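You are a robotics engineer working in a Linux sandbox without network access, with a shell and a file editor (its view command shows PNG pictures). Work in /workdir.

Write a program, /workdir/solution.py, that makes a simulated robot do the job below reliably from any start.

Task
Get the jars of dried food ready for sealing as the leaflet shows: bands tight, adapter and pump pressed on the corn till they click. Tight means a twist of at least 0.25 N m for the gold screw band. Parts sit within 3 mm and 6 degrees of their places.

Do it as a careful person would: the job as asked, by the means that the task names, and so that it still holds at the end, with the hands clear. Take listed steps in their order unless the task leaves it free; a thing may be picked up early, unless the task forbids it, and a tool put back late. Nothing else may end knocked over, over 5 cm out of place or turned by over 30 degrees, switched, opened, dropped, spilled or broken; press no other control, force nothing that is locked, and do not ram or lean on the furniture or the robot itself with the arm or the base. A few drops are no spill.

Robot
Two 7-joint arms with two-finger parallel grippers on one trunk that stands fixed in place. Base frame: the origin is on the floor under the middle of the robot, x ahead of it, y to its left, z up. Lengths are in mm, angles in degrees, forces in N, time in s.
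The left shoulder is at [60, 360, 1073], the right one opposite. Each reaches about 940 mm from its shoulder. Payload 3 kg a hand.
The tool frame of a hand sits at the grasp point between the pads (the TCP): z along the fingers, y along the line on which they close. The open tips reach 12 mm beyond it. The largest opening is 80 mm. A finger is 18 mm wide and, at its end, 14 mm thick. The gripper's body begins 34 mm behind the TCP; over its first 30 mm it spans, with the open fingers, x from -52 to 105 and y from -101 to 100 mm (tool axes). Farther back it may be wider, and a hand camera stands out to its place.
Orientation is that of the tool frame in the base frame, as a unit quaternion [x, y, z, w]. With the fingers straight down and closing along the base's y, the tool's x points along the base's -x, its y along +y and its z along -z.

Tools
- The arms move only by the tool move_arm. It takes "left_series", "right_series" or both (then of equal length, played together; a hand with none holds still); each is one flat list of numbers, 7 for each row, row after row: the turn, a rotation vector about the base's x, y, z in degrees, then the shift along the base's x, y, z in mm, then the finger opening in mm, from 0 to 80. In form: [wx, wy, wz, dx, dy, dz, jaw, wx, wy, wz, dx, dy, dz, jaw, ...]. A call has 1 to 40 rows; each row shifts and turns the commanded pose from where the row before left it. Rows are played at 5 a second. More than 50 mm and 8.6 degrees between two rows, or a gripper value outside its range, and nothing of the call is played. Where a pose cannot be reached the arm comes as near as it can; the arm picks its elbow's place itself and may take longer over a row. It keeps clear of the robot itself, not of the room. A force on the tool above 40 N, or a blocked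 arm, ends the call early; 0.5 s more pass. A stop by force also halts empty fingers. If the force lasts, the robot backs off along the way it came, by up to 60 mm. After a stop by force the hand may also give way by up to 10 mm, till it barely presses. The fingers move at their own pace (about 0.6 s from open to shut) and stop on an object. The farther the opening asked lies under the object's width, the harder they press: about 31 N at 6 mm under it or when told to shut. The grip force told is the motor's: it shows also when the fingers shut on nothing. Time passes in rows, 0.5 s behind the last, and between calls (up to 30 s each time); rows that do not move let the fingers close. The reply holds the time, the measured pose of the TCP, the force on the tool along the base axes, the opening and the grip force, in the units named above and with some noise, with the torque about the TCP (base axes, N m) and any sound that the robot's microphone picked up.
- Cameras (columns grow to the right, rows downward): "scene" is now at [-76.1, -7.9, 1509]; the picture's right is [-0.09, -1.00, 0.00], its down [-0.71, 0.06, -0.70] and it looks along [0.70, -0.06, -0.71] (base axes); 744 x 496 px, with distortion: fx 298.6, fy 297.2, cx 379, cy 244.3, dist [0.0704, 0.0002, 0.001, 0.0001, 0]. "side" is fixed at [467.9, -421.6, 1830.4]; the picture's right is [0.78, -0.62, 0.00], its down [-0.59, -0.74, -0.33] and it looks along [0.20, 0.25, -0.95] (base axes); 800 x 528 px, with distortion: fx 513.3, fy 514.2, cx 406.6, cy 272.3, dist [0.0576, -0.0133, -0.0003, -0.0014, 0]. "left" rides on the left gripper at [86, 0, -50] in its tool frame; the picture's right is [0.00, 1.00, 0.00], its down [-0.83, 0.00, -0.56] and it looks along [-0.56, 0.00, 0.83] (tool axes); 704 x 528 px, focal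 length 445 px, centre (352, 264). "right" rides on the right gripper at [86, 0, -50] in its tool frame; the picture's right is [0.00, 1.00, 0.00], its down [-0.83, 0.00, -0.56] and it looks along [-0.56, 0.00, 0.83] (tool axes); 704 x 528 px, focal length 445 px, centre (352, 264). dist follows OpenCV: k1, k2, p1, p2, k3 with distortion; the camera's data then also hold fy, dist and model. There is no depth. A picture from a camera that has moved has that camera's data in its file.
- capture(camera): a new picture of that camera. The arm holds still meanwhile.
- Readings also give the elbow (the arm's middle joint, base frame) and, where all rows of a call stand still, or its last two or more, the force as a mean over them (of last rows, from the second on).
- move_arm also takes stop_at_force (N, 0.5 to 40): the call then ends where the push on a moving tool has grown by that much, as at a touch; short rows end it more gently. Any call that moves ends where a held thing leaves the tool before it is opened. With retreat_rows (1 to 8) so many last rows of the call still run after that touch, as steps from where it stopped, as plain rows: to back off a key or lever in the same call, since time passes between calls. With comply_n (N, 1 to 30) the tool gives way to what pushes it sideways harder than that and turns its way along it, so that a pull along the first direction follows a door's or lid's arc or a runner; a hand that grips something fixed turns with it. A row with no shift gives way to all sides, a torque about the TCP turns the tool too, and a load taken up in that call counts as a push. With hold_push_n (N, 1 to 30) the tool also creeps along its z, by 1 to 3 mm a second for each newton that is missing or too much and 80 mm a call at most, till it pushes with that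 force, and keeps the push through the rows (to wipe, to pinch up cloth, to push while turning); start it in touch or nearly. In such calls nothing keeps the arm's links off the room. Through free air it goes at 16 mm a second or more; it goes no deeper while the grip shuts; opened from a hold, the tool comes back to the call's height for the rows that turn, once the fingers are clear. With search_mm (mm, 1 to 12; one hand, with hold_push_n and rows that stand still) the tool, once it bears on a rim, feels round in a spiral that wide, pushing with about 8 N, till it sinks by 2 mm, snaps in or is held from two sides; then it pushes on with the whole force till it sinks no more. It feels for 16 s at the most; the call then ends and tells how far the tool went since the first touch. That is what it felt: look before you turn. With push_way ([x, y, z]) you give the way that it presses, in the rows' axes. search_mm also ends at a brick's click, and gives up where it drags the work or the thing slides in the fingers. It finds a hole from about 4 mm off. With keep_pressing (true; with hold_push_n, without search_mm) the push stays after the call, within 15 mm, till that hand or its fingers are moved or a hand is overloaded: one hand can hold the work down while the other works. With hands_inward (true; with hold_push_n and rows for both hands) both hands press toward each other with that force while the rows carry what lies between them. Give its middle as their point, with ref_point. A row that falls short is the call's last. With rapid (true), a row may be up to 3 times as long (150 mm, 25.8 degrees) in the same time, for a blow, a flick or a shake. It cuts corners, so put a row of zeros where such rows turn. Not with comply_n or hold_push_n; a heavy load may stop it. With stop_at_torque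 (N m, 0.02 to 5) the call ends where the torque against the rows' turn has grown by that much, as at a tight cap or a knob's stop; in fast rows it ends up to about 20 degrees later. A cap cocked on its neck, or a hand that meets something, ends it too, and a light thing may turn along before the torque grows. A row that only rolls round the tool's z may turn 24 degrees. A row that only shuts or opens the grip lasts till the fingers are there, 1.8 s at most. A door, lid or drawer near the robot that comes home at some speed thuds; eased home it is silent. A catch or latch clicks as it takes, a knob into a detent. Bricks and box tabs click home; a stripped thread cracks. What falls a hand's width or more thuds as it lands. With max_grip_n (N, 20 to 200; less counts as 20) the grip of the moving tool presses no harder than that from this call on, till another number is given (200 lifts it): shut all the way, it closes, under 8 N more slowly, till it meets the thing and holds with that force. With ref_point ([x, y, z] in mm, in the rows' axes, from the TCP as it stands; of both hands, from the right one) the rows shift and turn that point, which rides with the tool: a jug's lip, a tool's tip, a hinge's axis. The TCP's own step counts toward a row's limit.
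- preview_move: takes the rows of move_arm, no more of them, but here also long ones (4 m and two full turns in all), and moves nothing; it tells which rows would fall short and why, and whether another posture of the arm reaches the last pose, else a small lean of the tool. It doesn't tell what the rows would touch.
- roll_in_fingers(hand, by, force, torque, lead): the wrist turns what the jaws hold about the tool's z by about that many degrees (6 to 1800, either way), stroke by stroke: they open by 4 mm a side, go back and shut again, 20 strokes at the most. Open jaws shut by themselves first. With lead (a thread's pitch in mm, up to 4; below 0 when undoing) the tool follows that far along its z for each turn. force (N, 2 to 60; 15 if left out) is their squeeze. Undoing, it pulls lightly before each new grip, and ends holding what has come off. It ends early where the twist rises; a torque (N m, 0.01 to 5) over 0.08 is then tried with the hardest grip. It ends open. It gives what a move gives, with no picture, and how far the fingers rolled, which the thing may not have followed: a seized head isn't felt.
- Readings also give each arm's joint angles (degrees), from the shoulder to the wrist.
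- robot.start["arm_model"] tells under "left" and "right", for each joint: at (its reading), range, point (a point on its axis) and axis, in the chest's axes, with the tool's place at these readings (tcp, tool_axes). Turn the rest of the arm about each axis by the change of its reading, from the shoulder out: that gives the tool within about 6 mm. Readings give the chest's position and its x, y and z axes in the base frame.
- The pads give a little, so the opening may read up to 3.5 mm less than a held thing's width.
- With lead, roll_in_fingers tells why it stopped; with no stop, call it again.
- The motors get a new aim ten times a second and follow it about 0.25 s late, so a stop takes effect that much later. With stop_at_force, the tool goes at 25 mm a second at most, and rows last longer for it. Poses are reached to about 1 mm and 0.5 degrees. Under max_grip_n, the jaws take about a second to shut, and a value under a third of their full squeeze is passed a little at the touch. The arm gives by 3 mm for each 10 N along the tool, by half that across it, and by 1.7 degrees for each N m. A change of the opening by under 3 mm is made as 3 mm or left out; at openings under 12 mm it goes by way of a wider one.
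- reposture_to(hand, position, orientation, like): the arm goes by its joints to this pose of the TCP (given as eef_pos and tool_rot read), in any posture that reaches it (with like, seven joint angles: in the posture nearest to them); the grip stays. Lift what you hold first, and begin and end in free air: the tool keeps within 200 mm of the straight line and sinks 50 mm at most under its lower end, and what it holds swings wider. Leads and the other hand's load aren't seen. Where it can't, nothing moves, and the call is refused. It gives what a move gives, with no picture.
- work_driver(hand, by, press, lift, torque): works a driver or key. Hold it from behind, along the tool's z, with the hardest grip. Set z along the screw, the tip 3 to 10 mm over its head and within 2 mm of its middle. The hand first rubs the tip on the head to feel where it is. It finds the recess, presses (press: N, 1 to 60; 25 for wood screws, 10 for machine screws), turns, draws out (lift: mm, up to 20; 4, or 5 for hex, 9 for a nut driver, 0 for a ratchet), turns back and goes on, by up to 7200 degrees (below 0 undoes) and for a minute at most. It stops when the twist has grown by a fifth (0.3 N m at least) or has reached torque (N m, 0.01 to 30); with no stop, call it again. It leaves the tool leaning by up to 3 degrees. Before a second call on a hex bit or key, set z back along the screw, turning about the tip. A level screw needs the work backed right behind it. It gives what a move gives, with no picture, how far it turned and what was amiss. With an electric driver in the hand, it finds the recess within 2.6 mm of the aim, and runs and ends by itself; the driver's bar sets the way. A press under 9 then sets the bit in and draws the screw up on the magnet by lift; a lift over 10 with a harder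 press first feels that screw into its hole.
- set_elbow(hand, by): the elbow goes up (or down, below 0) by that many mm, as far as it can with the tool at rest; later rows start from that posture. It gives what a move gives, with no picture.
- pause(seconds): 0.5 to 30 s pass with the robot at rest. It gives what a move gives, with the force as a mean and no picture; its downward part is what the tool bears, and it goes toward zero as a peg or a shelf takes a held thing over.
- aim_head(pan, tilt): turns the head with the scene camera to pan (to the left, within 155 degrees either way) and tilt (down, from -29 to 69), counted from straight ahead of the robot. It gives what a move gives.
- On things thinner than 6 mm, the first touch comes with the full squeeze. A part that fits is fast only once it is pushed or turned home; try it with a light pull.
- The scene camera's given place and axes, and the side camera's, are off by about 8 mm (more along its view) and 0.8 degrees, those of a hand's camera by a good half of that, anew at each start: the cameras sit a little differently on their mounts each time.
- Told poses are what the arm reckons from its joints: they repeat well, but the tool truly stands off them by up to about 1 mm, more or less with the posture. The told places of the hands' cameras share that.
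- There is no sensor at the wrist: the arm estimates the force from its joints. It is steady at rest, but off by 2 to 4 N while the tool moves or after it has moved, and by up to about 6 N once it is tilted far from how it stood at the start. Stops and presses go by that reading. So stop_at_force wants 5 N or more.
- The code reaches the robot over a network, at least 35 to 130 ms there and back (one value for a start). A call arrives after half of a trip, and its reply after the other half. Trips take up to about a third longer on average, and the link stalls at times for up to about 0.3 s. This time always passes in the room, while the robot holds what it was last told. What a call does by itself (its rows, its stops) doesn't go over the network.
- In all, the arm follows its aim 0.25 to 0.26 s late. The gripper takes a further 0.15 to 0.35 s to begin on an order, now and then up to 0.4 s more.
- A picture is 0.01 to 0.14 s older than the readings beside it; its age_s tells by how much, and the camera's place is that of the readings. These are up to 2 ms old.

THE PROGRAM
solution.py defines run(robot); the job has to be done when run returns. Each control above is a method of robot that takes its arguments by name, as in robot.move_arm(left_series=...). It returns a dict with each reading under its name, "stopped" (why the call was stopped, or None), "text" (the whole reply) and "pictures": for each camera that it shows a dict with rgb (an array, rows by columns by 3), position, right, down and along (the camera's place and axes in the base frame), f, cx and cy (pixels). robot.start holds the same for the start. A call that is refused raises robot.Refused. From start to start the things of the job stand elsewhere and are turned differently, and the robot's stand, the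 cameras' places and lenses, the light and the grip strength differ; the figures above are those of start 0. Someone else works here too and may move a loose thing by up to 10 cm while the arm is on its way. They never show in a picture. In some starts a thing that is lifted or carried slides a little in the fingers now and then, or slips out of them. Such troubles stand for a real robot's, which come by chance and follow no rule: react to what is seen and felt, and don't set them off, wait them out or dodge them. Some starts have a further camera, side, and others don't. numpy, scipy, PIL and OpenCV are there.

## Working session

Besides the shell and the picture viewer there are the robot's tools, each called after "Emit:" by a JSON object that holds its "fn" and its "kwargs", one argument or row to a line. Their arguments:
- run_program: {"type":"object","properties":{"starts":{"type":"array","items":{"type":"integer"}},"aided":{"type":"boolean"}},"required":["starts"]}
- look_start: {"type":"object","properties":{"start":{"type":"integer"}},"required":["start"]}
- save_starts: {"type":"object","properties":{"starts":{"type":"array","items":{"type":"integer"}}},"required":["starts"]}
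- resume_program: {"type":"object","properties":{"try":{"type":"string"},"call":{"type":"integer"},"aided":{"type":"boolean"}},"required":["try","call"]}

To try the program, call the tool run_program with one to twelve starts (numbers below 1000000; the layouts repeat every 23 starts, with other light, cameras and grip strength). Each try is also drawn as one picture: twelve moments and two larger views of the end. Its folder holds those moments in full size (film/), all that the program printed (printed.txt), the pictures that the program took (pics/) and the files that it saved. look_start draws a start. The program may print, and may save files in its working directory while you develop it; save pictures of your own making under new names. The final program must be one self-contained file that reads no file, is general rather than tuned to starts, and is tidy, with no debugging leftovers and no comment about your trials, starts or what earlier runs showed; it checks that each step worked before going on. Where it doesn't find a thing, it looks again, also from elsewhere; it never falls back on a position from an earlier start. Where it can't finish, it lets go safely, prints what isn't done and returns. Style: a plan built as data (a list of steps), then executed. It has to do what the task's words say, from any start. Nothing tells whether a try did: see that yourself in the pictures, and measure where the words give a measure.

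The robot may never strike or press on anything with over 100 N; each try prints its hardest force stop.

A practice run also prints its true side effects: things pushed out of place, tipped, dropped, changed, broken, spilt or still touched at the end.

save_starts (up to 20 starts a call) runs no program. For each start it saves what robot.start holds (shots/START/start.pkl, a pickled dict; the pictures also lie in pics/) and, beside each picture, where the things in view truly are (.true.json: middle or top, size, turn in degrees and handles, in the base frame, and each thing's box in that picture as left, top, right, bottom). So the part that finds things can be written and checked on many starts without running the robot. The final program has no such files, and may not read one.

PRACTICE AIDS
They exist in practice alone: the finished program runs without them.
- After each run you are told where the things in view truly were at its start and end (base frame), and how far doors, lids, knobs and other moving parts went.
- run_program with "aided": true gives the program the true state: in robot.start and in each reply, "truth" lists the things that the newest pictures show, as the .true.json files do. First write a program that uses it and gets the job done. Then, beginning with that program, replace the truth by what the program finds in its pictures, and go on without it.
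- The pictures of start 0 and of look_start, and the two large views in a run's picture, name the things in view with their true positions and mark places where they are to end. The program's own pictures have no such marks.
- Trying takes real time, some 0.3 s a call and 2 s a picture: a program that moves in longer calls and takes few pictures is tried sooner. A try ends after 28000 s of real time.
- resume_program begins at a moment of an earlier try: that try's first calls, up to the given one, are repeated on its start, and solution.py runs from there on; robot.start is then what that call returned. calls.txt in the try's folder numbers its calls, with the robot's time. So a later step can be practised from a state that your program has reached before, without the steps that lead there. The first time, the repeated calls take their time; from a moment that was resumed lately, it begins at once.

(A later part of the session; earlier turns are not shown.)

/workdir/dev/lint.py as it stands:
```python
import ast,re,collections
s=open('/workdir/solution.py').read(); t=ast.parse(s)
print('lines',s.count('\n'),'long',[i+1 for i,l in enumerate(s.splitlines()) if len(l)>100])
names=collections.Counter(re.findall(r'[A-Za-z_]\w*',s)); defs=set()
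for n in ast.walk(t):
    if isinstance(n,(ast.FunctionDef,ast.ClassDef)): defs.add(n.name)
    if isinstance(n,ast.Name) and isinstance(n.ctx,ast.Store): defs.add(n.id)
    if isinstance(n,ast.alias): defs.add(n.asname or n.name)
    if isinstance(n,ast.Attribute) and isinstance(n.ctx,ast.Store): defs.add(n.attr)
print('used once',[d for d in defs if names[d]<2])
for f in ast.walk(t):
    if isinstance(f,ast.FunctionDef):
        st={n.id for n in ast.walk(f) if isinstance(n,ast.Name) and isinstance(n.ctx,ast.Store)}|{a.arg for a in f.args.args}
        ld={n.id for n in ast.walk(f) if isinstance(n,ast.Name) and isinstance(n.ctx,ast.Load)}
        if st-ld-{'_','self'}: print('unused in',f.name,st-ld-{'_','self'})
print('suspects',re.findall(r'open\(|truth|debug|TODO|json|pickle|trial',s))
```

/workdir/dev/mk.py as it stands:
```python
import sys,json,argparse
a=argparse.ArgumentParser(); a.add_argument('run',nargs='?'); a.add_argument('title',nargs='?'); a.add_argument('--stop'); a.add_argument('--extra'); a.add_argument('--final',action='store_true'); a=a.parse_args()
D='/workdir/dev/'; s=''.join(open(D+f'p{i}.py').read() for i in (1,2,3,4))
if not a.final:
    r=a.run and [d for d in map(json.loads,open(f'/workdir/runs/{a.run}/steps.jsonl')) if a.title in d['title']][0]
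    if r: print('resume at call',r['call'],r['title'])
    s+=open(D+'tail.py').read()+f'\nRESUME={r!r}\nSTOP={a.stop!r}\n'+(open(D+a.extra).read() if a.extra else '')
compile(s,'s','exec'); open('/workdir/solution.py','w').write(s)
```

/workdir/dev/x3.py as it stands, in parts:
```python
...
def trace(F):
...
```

```bash
cd /workdir && head -c 1500 runs/096_start151/trace.jsonl; echo; wc -l runs/096_start151/trace.jsonl; cat dev/tail.py
```

```text
{"n": 30, "food": "carrots", "opt": {}, "rows": 40, "p": [710.8, 81.0, 1041.7], "F": [-0.1, -0.1, 0.6], "T": [0.03, -0.02, -0.06], "w": 80.1, "G": 0.1, "stop": null, "dried": [[745.0, 85.0, 793.0], -90.0, 0], "absorber": null, "lid": null, "band": null}
{"n": 32, "food": "peas", "opt": {}, "rows": 17, "p": [644.9, 192.6, 1040.2], "F": [1.3, -1.9, -0.6], "T": [0.25, 0.21, -0.12], "w": 80.1, "G": 0.1, "stop": null, "dried": [[641.0, 185.0, 793.0], -90.0, 0], "absorber": null, "lid": null, "band": null}
{"n": 36, "food": "peas", "opt": {}, "rows": 7, "p": [615.2, 175.2, 1033.0], "F": [0.3, 0.1, -0.3], "T": [-0.17, 0.12, -0.13], "w": 80.1, "G": 0.1, "stop": null, "dried": [[641.0, 185.0, 793.0], -90.0, 0], "absorber": null, "lid": null, "band": null}
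{"n": 58, "food": "peas", "opt": {}, "rows": 9, "p": [640.3, 183.7, 905.5], "F": [-0.8, -1.3, -0.5], "T": [0.19, -0.11, -0.06], "w": 80.1, "G": 0.2, "stop": null, "dried": [[641.0, 185.0, 793.0], -90.0, 0], "absorber": null, "lid": null, "band": null}
{"n": 60, "food": "peas", "opt": {"stop_at_force": 8}, "rows": 15, "p": [640.6, 184.6, 840.9], "F": [1.3, -2.8, 1.2], "T": [0.19, 0.28, 0.03], "w": 80.1, "G": 0.1, "stop": null, "dried": [[641.0, 185.0, 793.0], -90.0, 0], "absorber": null, "lid": null, "band": null}
{"n": 61, "food": "peas", "opt": {"max_grip_n": 200}, "rows": 2, "p": [640.6, 184.6, 840.9], "F": [1.4, -3.7, 1.1], "T": [0.21, 0.24, 0.0], "w": 65.5, "G": 30.8, "stop": null, "dried": [[641.0, 185.0, 793.0], -90.0, 0], "abs
504 runs/096_start151/trace.jsonl


# ======== dev only ========
import json, traceback, time
np.set_printoptions(precision=1,suppress=True,linewidth=200)
LOG=None
def log(*a):
    global LOG
    LOG=LOG or open('log.txt','w'); print(*a,file=LOG,flush=True)
KIND={'gold jar lid':'lid','gold screw band':'band','oxygen absorber':'absorber','teal jar adapter':'adapter',**{'jar of dried '+f:f for f in FOODS}}
class Spy:
    def __init__(s,r):
        s.r=r; s.start=dict(r.start); s.Refused=r.Refused; s.n=0; s.truth=[]; s.looks=open('looks.jsonl','w'); s.trace=open('trace.jsonl','w')
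        if 'left' not in (s.start.get('pictures') or {}) or 'right' not in s.start['pictures']: s.start['pictures']={k:{'rgb':np.full((9,9,3),99,np.uint8)} for k in ('left','right')}
    def __getattr__(s,n):
        def f(**k):
            o=getattr(s.r,n)(**k); s.n+=1; s.last=o
            if n=='capture':
                s.truth=o.get('truth') or []; a={b.name:b for b in JOB.arms}.get(k['camera']); log(f' #{s.n} LOOK {k["camera"]}')
                if a: print(json.dumps(dict(n=s.n,arm=a.name,width=a.width,pose=[a.pose.position.tolist(),a.pose.rotation.tolist()],state=dump(JOB),truth=[{q:t[q] for q in t if q in('name','centre','yaw','size','tilt')} for t in s.truth]),default=lambda x:np.asarray(x).tolist()),file=s.looks,flush=True)
            else:
                h=k.get('hand') or ('left' if 'left_series' in k else 'right'); g=lambda q:np.array(o[h+'_'+q])
                opt={q:v for q,v in k.items() if 'series' not in q and q not in('push_way','position','orientation','like','hand')}
                T=o.get('truth') or []; J=[t for t in T if 'dried' in t['name'] and apart(t['centre'],g('eef_pos'))<40]
                if J:
                    near=lambda w:next(([t['centre'],t['yaw'],t['tilt']] for t in T if w in t['name'] and apart(t['centre'],J[0]['centre'])<25),None)
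                    print(json.dumps(dict(n=s.n,food=J[0]['name'][13:],opt=opt,rows=len(k.get(h+'_series',[]))//7,p=g('eef_pos'),F=g('contact_force'),T=g('wrist_torque'),w=g('gripper_width'),G=g('gripper_force'),stop=o['stopped'],**{w:near(w) for w in('dried','absorber','lid','band')}),default=lambda x:np.asarray(x).tolist()),file=s.trace,flush=True)
                extra=[l for l in o['text'].splitlines() if 'heard' in l or 'search' in l or 'felt' in l]
                log(f' #{s.n} {o["clock"]:.0f}s {h[0]} {n[:4]}{len(k.get(h+"_series",[]))//7}',*[f'{q}={v}' for q,v in opt.items()],g('eef_pos'),'F',g('contact_force').round().astype(int),'Tz %.2f w %.1f'%(g('wrist_torque')[2],g('gripper_width')),'j3 %d ey %d'%(g('joint angles')[2],g('elbow')[1]),(o['stopped'] or '').replace('stopped in ','').replace(' hand)',')').replace('the force on the tool changed by as much','TOUCH')[:46],*extra)
            return o
        return f
def T2(t): return t and [t.kind,t.foot.tolist(),t.axis.tolist()]
def S2(s): return s and [s.middle.tolist(),float(s.yaw),list(map(float,s.half))]
def dump(job):
    sc=job.scene
    return dict(holder=S2(sc.holder),trays=[S2(t) for t in sc.trays],loose=[T2(t) for t in sc.loose],lid_stands=[T2(t) for t in sc.lid_stands],stacks={f:[T2(t) for t in s] for f,s in sc.stacks.items()},arms={a.name:dict(mount=a.mount.tolist(),cast=a.cast.tolist(),jaw=float(a.jaw),load=T2(a.load)) for a in job.arms})
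def restore(job,d):
    T=lambda t: t and Thing(t[0],np.array(t[1]),np.array(t[2])); S=lambda s: s and Slab(np.array(s[0]),s[1],tuple(s[2])); sc=job.scene
    sc.holder=S(d['holder']); sc.trays=[S(t) for t in d['trays']]; sc.loose=[T(t) for t in d['loose']]; sc.lid_stands=[T(t) for t in d.get('lid_stands',[])]
    if 'stacks' in d: sc.stacks={f:[T(t) for t in s] for f,s in d['stacks'].items()}
    elif sc.holder:
        sc.set_holder(sc.holder)
        for f in FOODS: sc.stacks[f]+=[sc.place(k,f) for k in d['done'][f]]
    for a in job.arms:
        e=d['arms'][a.name]; a.mount=np.array(e['mount']); a.cast=np.array(e['cast'],np.float32); a.jaw=e['jaw']; a.load=T(e['load'])
def err(t):
    c=[np.array(q['centre']) for q in SPY.truth if KIND.get(q['name'],'pump' if 'pump' in q['name'] else '')==t.kind]
    if not c: return ''
    e=min((t.middle-q for q in c),key=np.linalg.norm)
    return f'err {e}' if np.linalg.norm(e)<25 else ''
def show(t): return t and f'{t.kind} {t.middle} tilt {np.linalg.norm(swing(UP,t.axis)):.1f}@{bearing(t.axis):.0f} e{t.edges:.2f} c{t.colour:.2f} {err(t)}'
def hook(owner,name,after):
    f=owner[name] if isinstance(owner,dict) else getattr(owner,name)
    def g(*a,**k):
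        o=f(*a,**k); after(o,*a,**k); return o
    owner.__setitem__(name,g) if isinstance(owner,dict) else setattr(owner,name,g)
G=globals()
hook(Job,'survey',lambda o,j,a,t: log('   survey',a.name,t,' '.join(f'{t.kind[:4]}{t.edges:.1f}'+(f'{t.middle}@{bearing(t.axis):.0f}' if t.kind=='pump' else '') for t in j.scene.loose if (t.middle[1]-j.scene.holder.middle[1])*a.side>0)))
hook(Job,'twist',lambda o,j,*a: log('   twist',(a[0].name[0],*a[2:]),'%.2f'%o))
hook(Trouble,'__init__',lambda o,s,m: log('   !! TROUBLE',m))
hook(G,'sight_collar',lambda o,*a: log('   band',show(o)))
hook(G,'sight',lambda o,v,t,*a,**k: a==(7,) or log('   sight',show(o) or f'NONE {t.kind} {t.middle}',o and f'moved {o.middle-t.middle}'))
hook(G,'find_tray',lambda o,*a: log('   tray',o[0].middle,o[0].yaw,round(o[1],2)))
hook(G,'plan_pull',lambda o,*a: log('   pull',o))
hook(G,'find_holder',lambda o,*a: log('   holder',o[0].middle,o[0].yaw,round(o[1],2)))
hook(G,'holder_under',lambda o,r: log('   holder_under',o.middle,round(o.yaw,1),len(r)))
hook(G,'calibrate',lambda o,*a: log('   cal',np.round(o[0],2).tolist(),o[1].middle,round(o[1].yaw,1),o[2],round(o[3],2)))
hook(G,'plan_grasp',lambda o,s,a,t,p: log('   grasp %.0f'%o.cost,o.arm and (o.arm.name,o.thing.middle,'lean %.0f roll %.0f'%(lean_of(o.pose),o.arm.wrist(o.pose)[1]))))
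hook(Arm,'find_load',lambda o,a,v: log('   load',a.load.at(HOLDS[a.load.kind].grips[0][0]),'pitch %.1f'%np.degrees(np.arctan2(a.load.axis[0],-a.load.axis[2])),show(a.pose.carrying(a.load))))
_attempt=attempt
def attempt(job,step,refused):
    global JOB
    JOB=job
    if RESUME and step is PLAN[0]: restore(job,RESUME['state'])
    log(f'== {step.title} (call {SPY.n})'); print(json.dumps(dict(call=SPY.n,title=step.title,state=dump(job))),file=open('steps.jsonl','a'))
    try: ok=_attempt(job,step,refused)
    except Exception: print(traceback.format_exc()[-900:]); return False
    return ok
_run=run
def run(robot):
    global SPY
    SPY=Spy(robot)
    if RESUME: SPY.n=RESUME['call']; del PLAN[:[s.title for s in PLAN].index(RESUME['title'])]
    if STOP: del PLAN[[STOP in s.title for s in PLAN].index(True):]
    _run(SPY)
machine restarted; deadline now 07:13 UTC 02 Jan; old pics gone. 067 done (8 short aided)
067: fingertip press NOT better (rms 1.9 vs held 1.4; one 40N stop). hypothesis rejected; analysing direction
068 = x12 slow stepping held adapter w/ trace.txt
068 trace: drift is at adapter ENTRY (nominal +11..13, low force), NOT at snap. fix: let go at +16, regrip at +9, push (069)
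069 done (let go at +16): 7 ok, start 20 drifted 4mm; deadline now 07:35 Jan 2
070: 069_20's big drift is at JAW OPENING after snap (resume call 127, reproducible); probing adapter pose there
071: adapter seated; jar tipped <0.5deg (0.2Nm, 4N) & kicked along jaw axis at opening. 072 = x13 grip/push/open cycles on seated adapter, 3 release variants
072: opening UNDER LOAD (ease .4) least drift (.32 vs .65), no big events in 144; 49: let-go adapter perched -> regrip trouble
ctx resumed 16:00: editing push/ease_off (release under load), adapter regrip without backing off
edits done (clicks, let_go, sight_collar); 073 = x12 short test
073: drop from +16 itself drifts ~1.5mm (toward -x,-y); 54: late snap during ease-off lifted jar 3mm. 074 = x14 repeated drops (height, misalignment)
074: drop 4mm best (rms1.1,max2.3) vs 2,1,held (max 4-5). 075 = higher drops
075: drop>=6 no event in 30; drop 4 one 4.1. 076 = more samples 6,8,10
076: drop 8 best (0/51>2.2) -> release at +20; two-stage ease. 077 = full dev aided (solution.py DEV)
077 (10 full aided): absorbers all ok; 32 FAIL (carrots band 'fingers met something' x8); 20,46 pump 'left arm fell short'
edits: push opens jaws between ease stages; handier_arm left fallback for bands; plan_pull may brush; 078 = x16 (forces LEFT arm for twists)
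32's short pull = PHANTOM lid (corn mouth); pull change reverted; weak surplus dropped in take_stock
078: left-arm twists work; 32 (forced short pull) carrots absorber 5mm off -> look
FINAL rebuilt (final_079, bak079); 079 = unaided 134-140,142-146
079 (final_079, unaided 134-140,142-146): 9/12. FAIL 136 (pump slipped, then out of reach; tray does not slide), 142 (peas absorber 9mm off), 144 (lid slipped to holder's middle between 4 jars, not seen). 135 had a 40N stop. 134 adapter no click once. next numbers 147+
```

```bash
cd /workdir; cat > dev/t47.py <<'E'
import json,glob,sys,numpy as np
from collections import defaultdict
S=defaultdict(list)
for d in sorted(glob.glob('runs/%s*'%sys.argv[1])):
    R=[json.loads(l) for l in open(d+'/trace.jsonl')]
    out=defaultdict(list)
    for i,r in enumerate(R):
        if 'stop_at_torque' in r['opt'] and r['opt']['hold_push_n']>10:
            b=R[i-1]; j=i
            while j+1<len(R) and R[j]['w']<78: j+=1
            a=R[min(j+1,len(R)-1)]
            f=r['opt']['hold_push_n']
            off=lambda q:(np.array(q['absorber'][0][:2])-q['dried'][0][:2]) if q['absorber'] else np.array([np.nan]*2)
            rel=lambda q:(q['band'][1]-q['dried'][1]+45)%90-45 if q['band'] else np.nan
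            dj=(r['dried'][1]-b['dried'][1]+45)%90-45
            sink=b['p'][2]-r['p'][2]
            out[r['food']].append(f"{f}:s{sink:.1f} t{max(q['dried'][2] for q in R[i:j+1])} j{dj:.0f} r{rel(a):.0f} o{np.linalg.norm(off(a)):.1f}")
            S[f].append((sink,max(q['dried'][2] for q in R[i:j+1]),np.linalg.norm(off(a))-np.linalg.norm(off(b)),r['w']))
    print(d)
    for k,v in out.items(): print('  ',k,' | '.join(v))
for f,v in sorted(S.items()):
    v=np.array(v,float); print(f,len(v),'sink %.1f max %.1f'%(v[:,0].mean(),v[:,0].max()),'tilt max',v[:,1].max(),'doff rms %.2f max %.1f'%(np.sqrt(np.nanmean(v[:,2]**2)),np.nanmax(v[:,2])))
E
python dev/t47.py 096
```

```text
runs/096_start1
   peas 25:s2.5 t0 j-23 r39 o1.0 | 22:s2.4 t0 j-30 r39 o1.0 | 25:s3.1 t0 j-27 r39 o0.0 | 28:s9.4 t0 j-24 r39 o0.0 | 28:s6.9 t0 j-26 r38 o1.0 | 25:s3.1 t0 j-28 r38 o1.4 | 22:s5.2 t0 j-23 r39 o2.0 | 25:s2.8 t0 j-26 r39 o1.0 | 28:s11.4 t0 j-23 r38 o1.4 | 22:s3.4 t0 j-25 r39 o1.0
   carrots 25:s1.9 t0 j-20 r-4 o1.0 | 22:s3.2 t0 j-28 r-4 o1.0 | 25:s3.9 t0 j-30 r-4 o1.0 | 28:s3.1 t0 j-27 r-5 o1.0 | 28:s4.3 t0 j-27 r-5 o1.4 | 25:s3.2 t0 j-27 r-5 o1.4 | 22:s5.7 t0 j-23 r-5 o1.0 | 25:s4.0 t0 j-26 r-5 o1.4 | 28:s3.6 t0 j-26 r-5 o1.4 | 22:s4.8 t0 j-23 r-5 o2.0
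   beets 25:s3.4 t0 j-20 r-28 o1.4 | 22:s3.2 t0 j-27 r-28 o1.0 | 25:s3.1 t0 j-29 r-28 o1.0 | 28:s3.6 t0 j-29 r-28 o1.0 | 28:s3.9 t0 j-30 r-28 o1.0 | 25:s1.8 t0 j-27 r-29 o1.0 | 22:s3.2 t0 j-26 r-30 o1.4 | 25:s3.0 t0 j-27 r-29 o0.0 | 28:s11.3 t0 j-23 r-29 o1.0 | 22:s4.0 t0 j-25 r-30 o1.4
runs/096_start127
   peas 25:s2.2 t0 j-22 r-18 o1.0 | 22:s3.3 t0 j-25 r-17 o1.0 | 25:s2.8 t0 j-25 r-18 o1.0 | 28:s2.8 t0 j-27 r-18 o1.0 | 28:s3.2 t0 j-26 r-18 o0.0 | 25:s2.6 t0 j-27 r-18 o1.0 | 22:s1.1 t0 j-29 r-18 o1.0 | 25:s1.7 t0 j-28 r-18 o2.2 | 28:s2.1 t0 j-29 r-19 o2.2 | 22:s0.1 t0 j-29 r-19 o2.2
   carrots 25:s1.7 t0 j-19 r26 o0.0 | 22:s3.6 t0 j-23 r26 o0.0 | 25:s3.2 t0 j-23 r24 o0.0 | 28:s2.7 t0 j-25 r24 o0.0 | 28:s3.2 t0 j-25 r23 o1.0 | 25:s2.8 t0 j-25 r23 o2.8 | 22:s0.9 t0 j-28 r23 o3.2 | 25:s3.1 t0 j-25 r24 o3.2 | 28:s3.7 t0 j-25 r23 o2.8 | 22:s2.3 t0 j-25 r24 o2.8
   beets 25:s0.9 t0 j-22 r25 o1.0 | 22:s1.1 t0 j-28 r24 o0.0 | 25:s1.3 t0 j-29 r25 o0.0 | 28:s0.9 t0 j-28 r24 o0.0 | 28:s3.6 t0 j-25 r23 o0.0 | 25:s2.5 t0 j-25 r24 o0.0 | 22:s1.8 t0 j-25 r23 o0.0 | 25:s2.4 t0 j-26 r24 o0.0 | 28:s3.3 t0 j-26 r23 o1.0 | 22:s1.9 t0 j-26 r23 o1.0
runs/096_start151
   peas 25:s4.6 t0 j-21 r0 o0.0 | 25:s3.3 t0 j-29 r0 o0.0 | 25:s3.8 t0 j-29 r0 o1.0 | 22:s0.7 t0 j-29 r-1 o0.0 | 25:s3.9 t0 j-26 r0 o1.0 | 28:s4.7 t0 j-26 r-1 o1.4 | 28:s8.5 t0 j-25 r-1 o1.0 | 25:s6.3 t0 j-25 r-1 o1.0 | 22:s3.9 t0 j-26 r-1 o1.4 | 25:s4.7 t0 j-26 r-1 o1.0 | 28:s9.3 t0 j-25 r-1 o1.0 | 22:s3.2 t0 j-5 r-1 o1.0
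   carrots 25:s2.8 t0 j-21 r-7 o1.0 | 25:s4.2 t0 j-27 r-7 o1.0 | 25:s4.2 t0 j-26 r-8 o1.0 | 22:s4.0 t0 j-27 r-8 o1.0 | 25:s4.2 t0 j-29 r-8 o0.0 | 28:s4.2 t0 j-12 r-9 o0.0 | 28:s3.4 t0 j-28 r-9 o1.0 | 25:s4.6 t0 j-22 r-9 o0.0 | 22:s5.9 t0 j-25 r-9 o1.0 | 25:s4.3 t0 j-26 r-9 o1.4 | 28:s4.3 t0 j-25 r-8 o1.0 | 22:s3.9 t0 j-26 r-9 o0.0
   beets 25:s3.4 t0 j-26 r-37 o0.0 | 25:s5.2 t0 j-26 r-37 o1.0 | 25:s6.2 t0 j-25 r-38 o1.0 | 22:s4.0 t0 j-26 r-38 o1.0 | 25:s7.7 t0 j-26 r-37 o1.0 | 28:s7.9 t0 j-25 r-38 o0.0 | 28:s8.5 t0 j-26 r-38 o1.4 | 25:s4.4 t0 j-25 r-38 o1.0 | 22:s4.0 t0 j-25 r-37 o1.0 | 25:s3.5 t0 j-26 r-38 o1.0 | 28:s12.1 t0 j-24 r-38 o1.0 | 22:s4.8 t0 j-24 r-37 o1.0
runs/096_start156
   peas 25:s2.7 t0 j-26 r35 o1.0 | 25:s4.2 t0 j-26 r34 o1.4 | 22:s4.7 t0 j-25 r34 o1.4 | 25:s4.6 t0 j-25 r35 o1.0 | 28:s7.3 t0 j-24 r34 o2.0 | 28:s4.7 t0 j-26 r34 o1.0 | 25:s4.3 t0 j-26 r34 o1.0 | 22:s5.7 t0 j-24 r34 o1.0 | 25:s5.0 t0 j-26 r34 o1.4 | 28:s7.5 t0 j-24 r34 o1.0 | 22:s4.7 t0 j-25 r34 o1.4
   carrots 25:s1.3 t1 j-17 r-9 o2.0 | 22:s4.5 t0 j-26 r-8 o2.2 | 25:s4.8 t0 j-24 r-8 o1.4 | 28:s5.3 t0 j-25 r-9 o2.0 | 28:s4.5 t0 j-25 r-9 o2.0 | 25:s0.9 t1 j-26 r-9 o3.2 | 22:s0.7 t0 j-27 r-9 o4.1 | 25:s3.8 t0 j-26 r-9 o3.0 | 28:s1.0 t1 j-24 r-9 o4.1 | 22:s4.9 t0 j-26 r-11 o3.6
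   beets 25:s4.1 t0 j-27 r-36 o0.0 | 22:s4.2 t0 j-26 r-37 o1.0 | 25:s4.2 t0 j-26 r-36 o1.0 | 28:s3.7 t0 j-26 r-36 o1.4 | 28:s6.9 t0 j-25 r-37 o1.0 | 25:s4.7 t0 j-27 r-37 o1.0 | 22:s3.1 t0 j-26 r-37 o1.0 | 25:s4.4 t0 j-27 r-37 o1.0 | 28:s0.7 t1 j-26 r-37 o2.0 | 22:s4.2 t0 j-27 r-37 o2.0
runs/096_start20
   peas 25:s2.1 t0 j-22 r-7 o0.0 | 22:s0.7 t0 j-28 r-7 o1.0 | 25:s5.5 t0 j-25 r-7 o1.0 | 28:s7.7 t0 j-25 r-8 o1.4 | 28:s8.7 t0 j-26 r-8 o1.0 | 25:s3.6 t0 j-26 r-8 o1.0 | 22:s4.3 t0 j-24 r-7 o1.0 | 25:s5.0 t0 j-25 r-8 o1.0 | 28:s10.1 t0 j-25 r-8 o0.0 | 22:s2.9 t0 j-26 r-8 o1.4
   carrots 25:s3.6 t0 j-18 r15 o0.0 | 22:s4.4 t0 j-25 r15 o1.0 | 25:s5.7 t0 j-25 r15 o0.0 | 28:s7.7 t0 j-25 r14 o0.0 | 28:s9.6 t0 j-26 r14 o1.0 | 25:s4.1 t0 j-25 r15 o0.0 | 22:s3.0 t0 j-25 r14 o0.0 | 25:s6.0 t0 j-25 r14 o1.4 | 28:s4.0 t0 j-26 r14 o1.4 | 22:s3.7 t0 j-25 r15 o1.0
   beets 25:s0.8 t0 j-22 r35 o1.0 | 22:s2.4 t0 j-26 r35 o0.0 | 25:s5.3 t0 j-25 r35 o1.0 | 28:s13.3 t0 j-25 r34 o1.0 | 28:s11.1 t0 j-26 r35 o1.0 | 25:s5.0 t0 j-26 r35 o1.0 | 22:s5.0 t0 j-25 r34 o1.0 | 25:s6.6 t0 j-26 r34 o1.0 | 28:s9.0 t0 j-25 r35 o1.0 | 22:s2.7 t0 j-25 r34 o1.0
runs/096_start32
   peas 25:s4.7 t0 j-15 r-4 o0.0 | 25:s2.5 t0 j-25 r-4 o1.4 | 25:s2.5 t0 j-25 r-4 o0.0 | 22:s1.8 t0 j-26 r-4 o0.0 | 25:s2.6 t0 j-25 r-4 o0.0 | 28:s2.9 t0 j-25 r-4 o1.0 | 28:s2.5 t0 j-26 r-5 o1.0 | 25:s3.0 t0 j-25 r-5 o1.0 | 22:s1.8 t0 j-26 r-5 o0.0 | 25:s3.2 t0 j-25 r-5 o1.0 | 28:s3.5 t0 j-25 r-5 o0.0 | 22:s1.9 t0 j-26 r-5 o1.0
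   carrots 25:s1.1 t0 j-24 r-25 o1.0 | 22:s0.4 t0 j-29 r-26 o1.4 | 25:s3.3 t0 j-25 r-26 o1.0 | 28:s3.6 t0 j-25 r-25 o1.0 | 28:s3.8 t0 j-25 r-26 o1.4 | 25:s2.9 t0 j-26 r-26 o1.4 | 22:s2.4 t0 j-26 r-26 o1.4 | 25:s3.3 t0 j-25 r-26 o1.0 | 28:s3.2 t0 j-26 r-26 o1.0 | 22:s2.1 t0 j-25 r-26 o1.4
   beets 25:s0.7 t0 j-23 r-15 o0.0 | 22:s1.1 t0 j-28 r-15 o0.0 | 25:s3.3 t0 j-24 r-15 o1.0 | 28:s2.9 t0 j-25 r-14 o1.0 | 28:s3.8 t0 j-25 r-15 o0.0 | 25:s2.5 t0 j-26 r-15 o1.0 | 22:s1.9 t0 j-25 r-15 o1.0 | 25:s2.9 t0 j-25 r-15 o1.0 | 28:s3.4 t0 j-25 r-15 o0.0 | 22:s2.4 t0 j-25 r-15 o0.0
runs/096_start5
   peas 25:s3.9 t0 j-20 r-5 o0.0 | 22:s3.7 t0 j-26 r-5 o0.0 | 25:s5.9 t0 j-25 r-4 o0.0 | 28:s8.7 t0 j-25 r-5 o0.0 | 28:s7.5 t0 j-26 r-5 o0.0 | 25:s6.9 t0 j-25 r-5 o0.0 | 22:s3.5 t0 j-25 r-4 o1.0 | 25:s3.0 t0 j-27 r-4 o1.0 | 28:s4.7 t0 j-24 r-5 o1.4 | 22:s5.1 t0 j-23 r-5 o0.0
   carrots 25:s2.3 t0 j-22 r-13 o1.0 | 22:s3.1 t0 j-27 r-14 o1.4 | 25:s3.6 t0 j-30 r-15 o1.4 | 28:s3.8 t0 j-30 r-14 o1.0 | 28:s3.7 t0 j-27 r-14 o0.0 | 25:s2.9 t0 j-25 r-16 o1.0 | 22:s5.0 t0 j-23 r-16 o1.0 | 25:s5.8 t0 j-25 r-16 o1.0 | 28:s8.4 t0 j-26 r-16 o1.4 | 22:s4.0 t0 j-25 r-16 o1.0
   beets 25:s2.5 t0 j-22 r-4 o1.0 | 22:s3.8 t0 j-25 r-3 o1.0 | 25:s3.6 t0 j-28 r-4 o1.4 | 28:s3.4 t0 j-29 r-4 o1.4 | 28:s3.0 t0 j-29 r-4 o0.0 | 25:s2.8 t0 j-30 r-4 o0.0 | 22:s0.8 t0 j-29 r-5 o0.0 | 25:s5.3 t0 j-26 r-4 o0.0 | 28:s10.7 t0 j-25 r-4 o0.0 | 22:s3.0 t0 j-26 r-4 o0.0
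runs/096_start54
   peas 25:s3.0 t0 j-24 r33 o0.0 | 22:s3.5 t0 j-26 r32 o0.0 | 25:s8.1 t0 j-25 r33 o1.0 | 28:s11.7 t0 j-25 r32 o1.0 | 28:s10.8 t0 j-26 r32 o1.0 | 25:s7.6 t0 j-25 r33 o1.0 | 22:s5.2 t0 j-25 r32 o1.4 | 25:s3.2 t0 j-27 r32 o0.0 | 28:s12.6 t0 j-23 r32 o1.0 | 22:s4.5 t0 j-26 r32 o1.0
   carrots 25:s3.8 t0 j-20 r-6 o1.0 | 22:s3.9 t0 j-24 r-6 o1.0 | 25:s12.1 t0 j-20 r-6 o1.0 | 28:s13.1 t0 j-25 r-5 o1.4 | 28:s13.4 t0 j-25 r-6 o1.4 | 25:s9.4 t0 j-26 r-6 o1.0 | 22:s5.6 t0 j-25 r-6 o1.0 | 25:s8.3 t0 j-26 r-6 o2.0 | 28:s11.6 t0 j-25 r-5 o1.4 | 22:s4.7 t0 j-26 r-6 o1.0
   beets 25:s2.2 t0 j-22 r-43 o1.0 | 22:s3.3 t0 j-28 r-44 o1.0 | 25:s3.6 t0 j-28 r-44 o0.0 | 28:s4.5 t0 j-29 r-44 o0.0 | 28:s3.8 t0 j-30 r-44 o0.0 | 25:s3.4 t0 j-27 r-45 o0.0 | 22:s6.3 t0 j-25 r-45 o0.0 | 25:s8.6 t0 j-26 r-45 o1.0 | 28:s13.6 t0 j-25 r-44 o0.0 | 22:s4.6 t0 j-26 r-44 o0.0
22 72 sink 3.3 max 6.3 tilt max 0.0 doff rms 0.61 max 1.9
25 105 sink 3.9 max 12.1 tilt max 1.0 doff rms 0.72 max 2.0
28 72 sink 6.2 max 13.6 tilt max 1.0 doff rms 0.55 max 1.4
```

```bash
cd /workdir && python dev/mk.py --final && python dev/lint.py; cp solution.py dev/final_097.py; mkdir -p dev/bak097 && cp dev/p[1-4].py dev/bak097/; diff dev/final_093.py solution.py; wc -l solution.py
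```

```text
lines 1881 long []
used once []
suspects []
1259c1259
< TWIST = 0.35            # N m: what counts as tight, with room for the error of the reading
---
> TWIST = 0.32            # N m: what counts as tight, with room for the error of the reading
1744,1745c1744,1746
<         """For the last of the way the jar is pressed down and braced against its ring, or it
<         would turn along too soon. An absorber that then shows through the band means no lid."""
---
>         """For the last of the way the jar is pressed down, or it would turn along too soon. Only
>         if that is not enough is it also braced against its ring, which may tip it. An absorber
>         that shows through the band in the end means that the lid is missing."""
1751c1752
<         if not any(self.twist(arm, band, 30, 24, brace) > TWIST for brace in (4, 5, 6, 8, 10)):
---
>         if not any(self.twist(arm, band, 30, 25, brace) > TWIST for brace in (0, 0, 0, 0, 3, 5, 7)):
1881 solution.py
```

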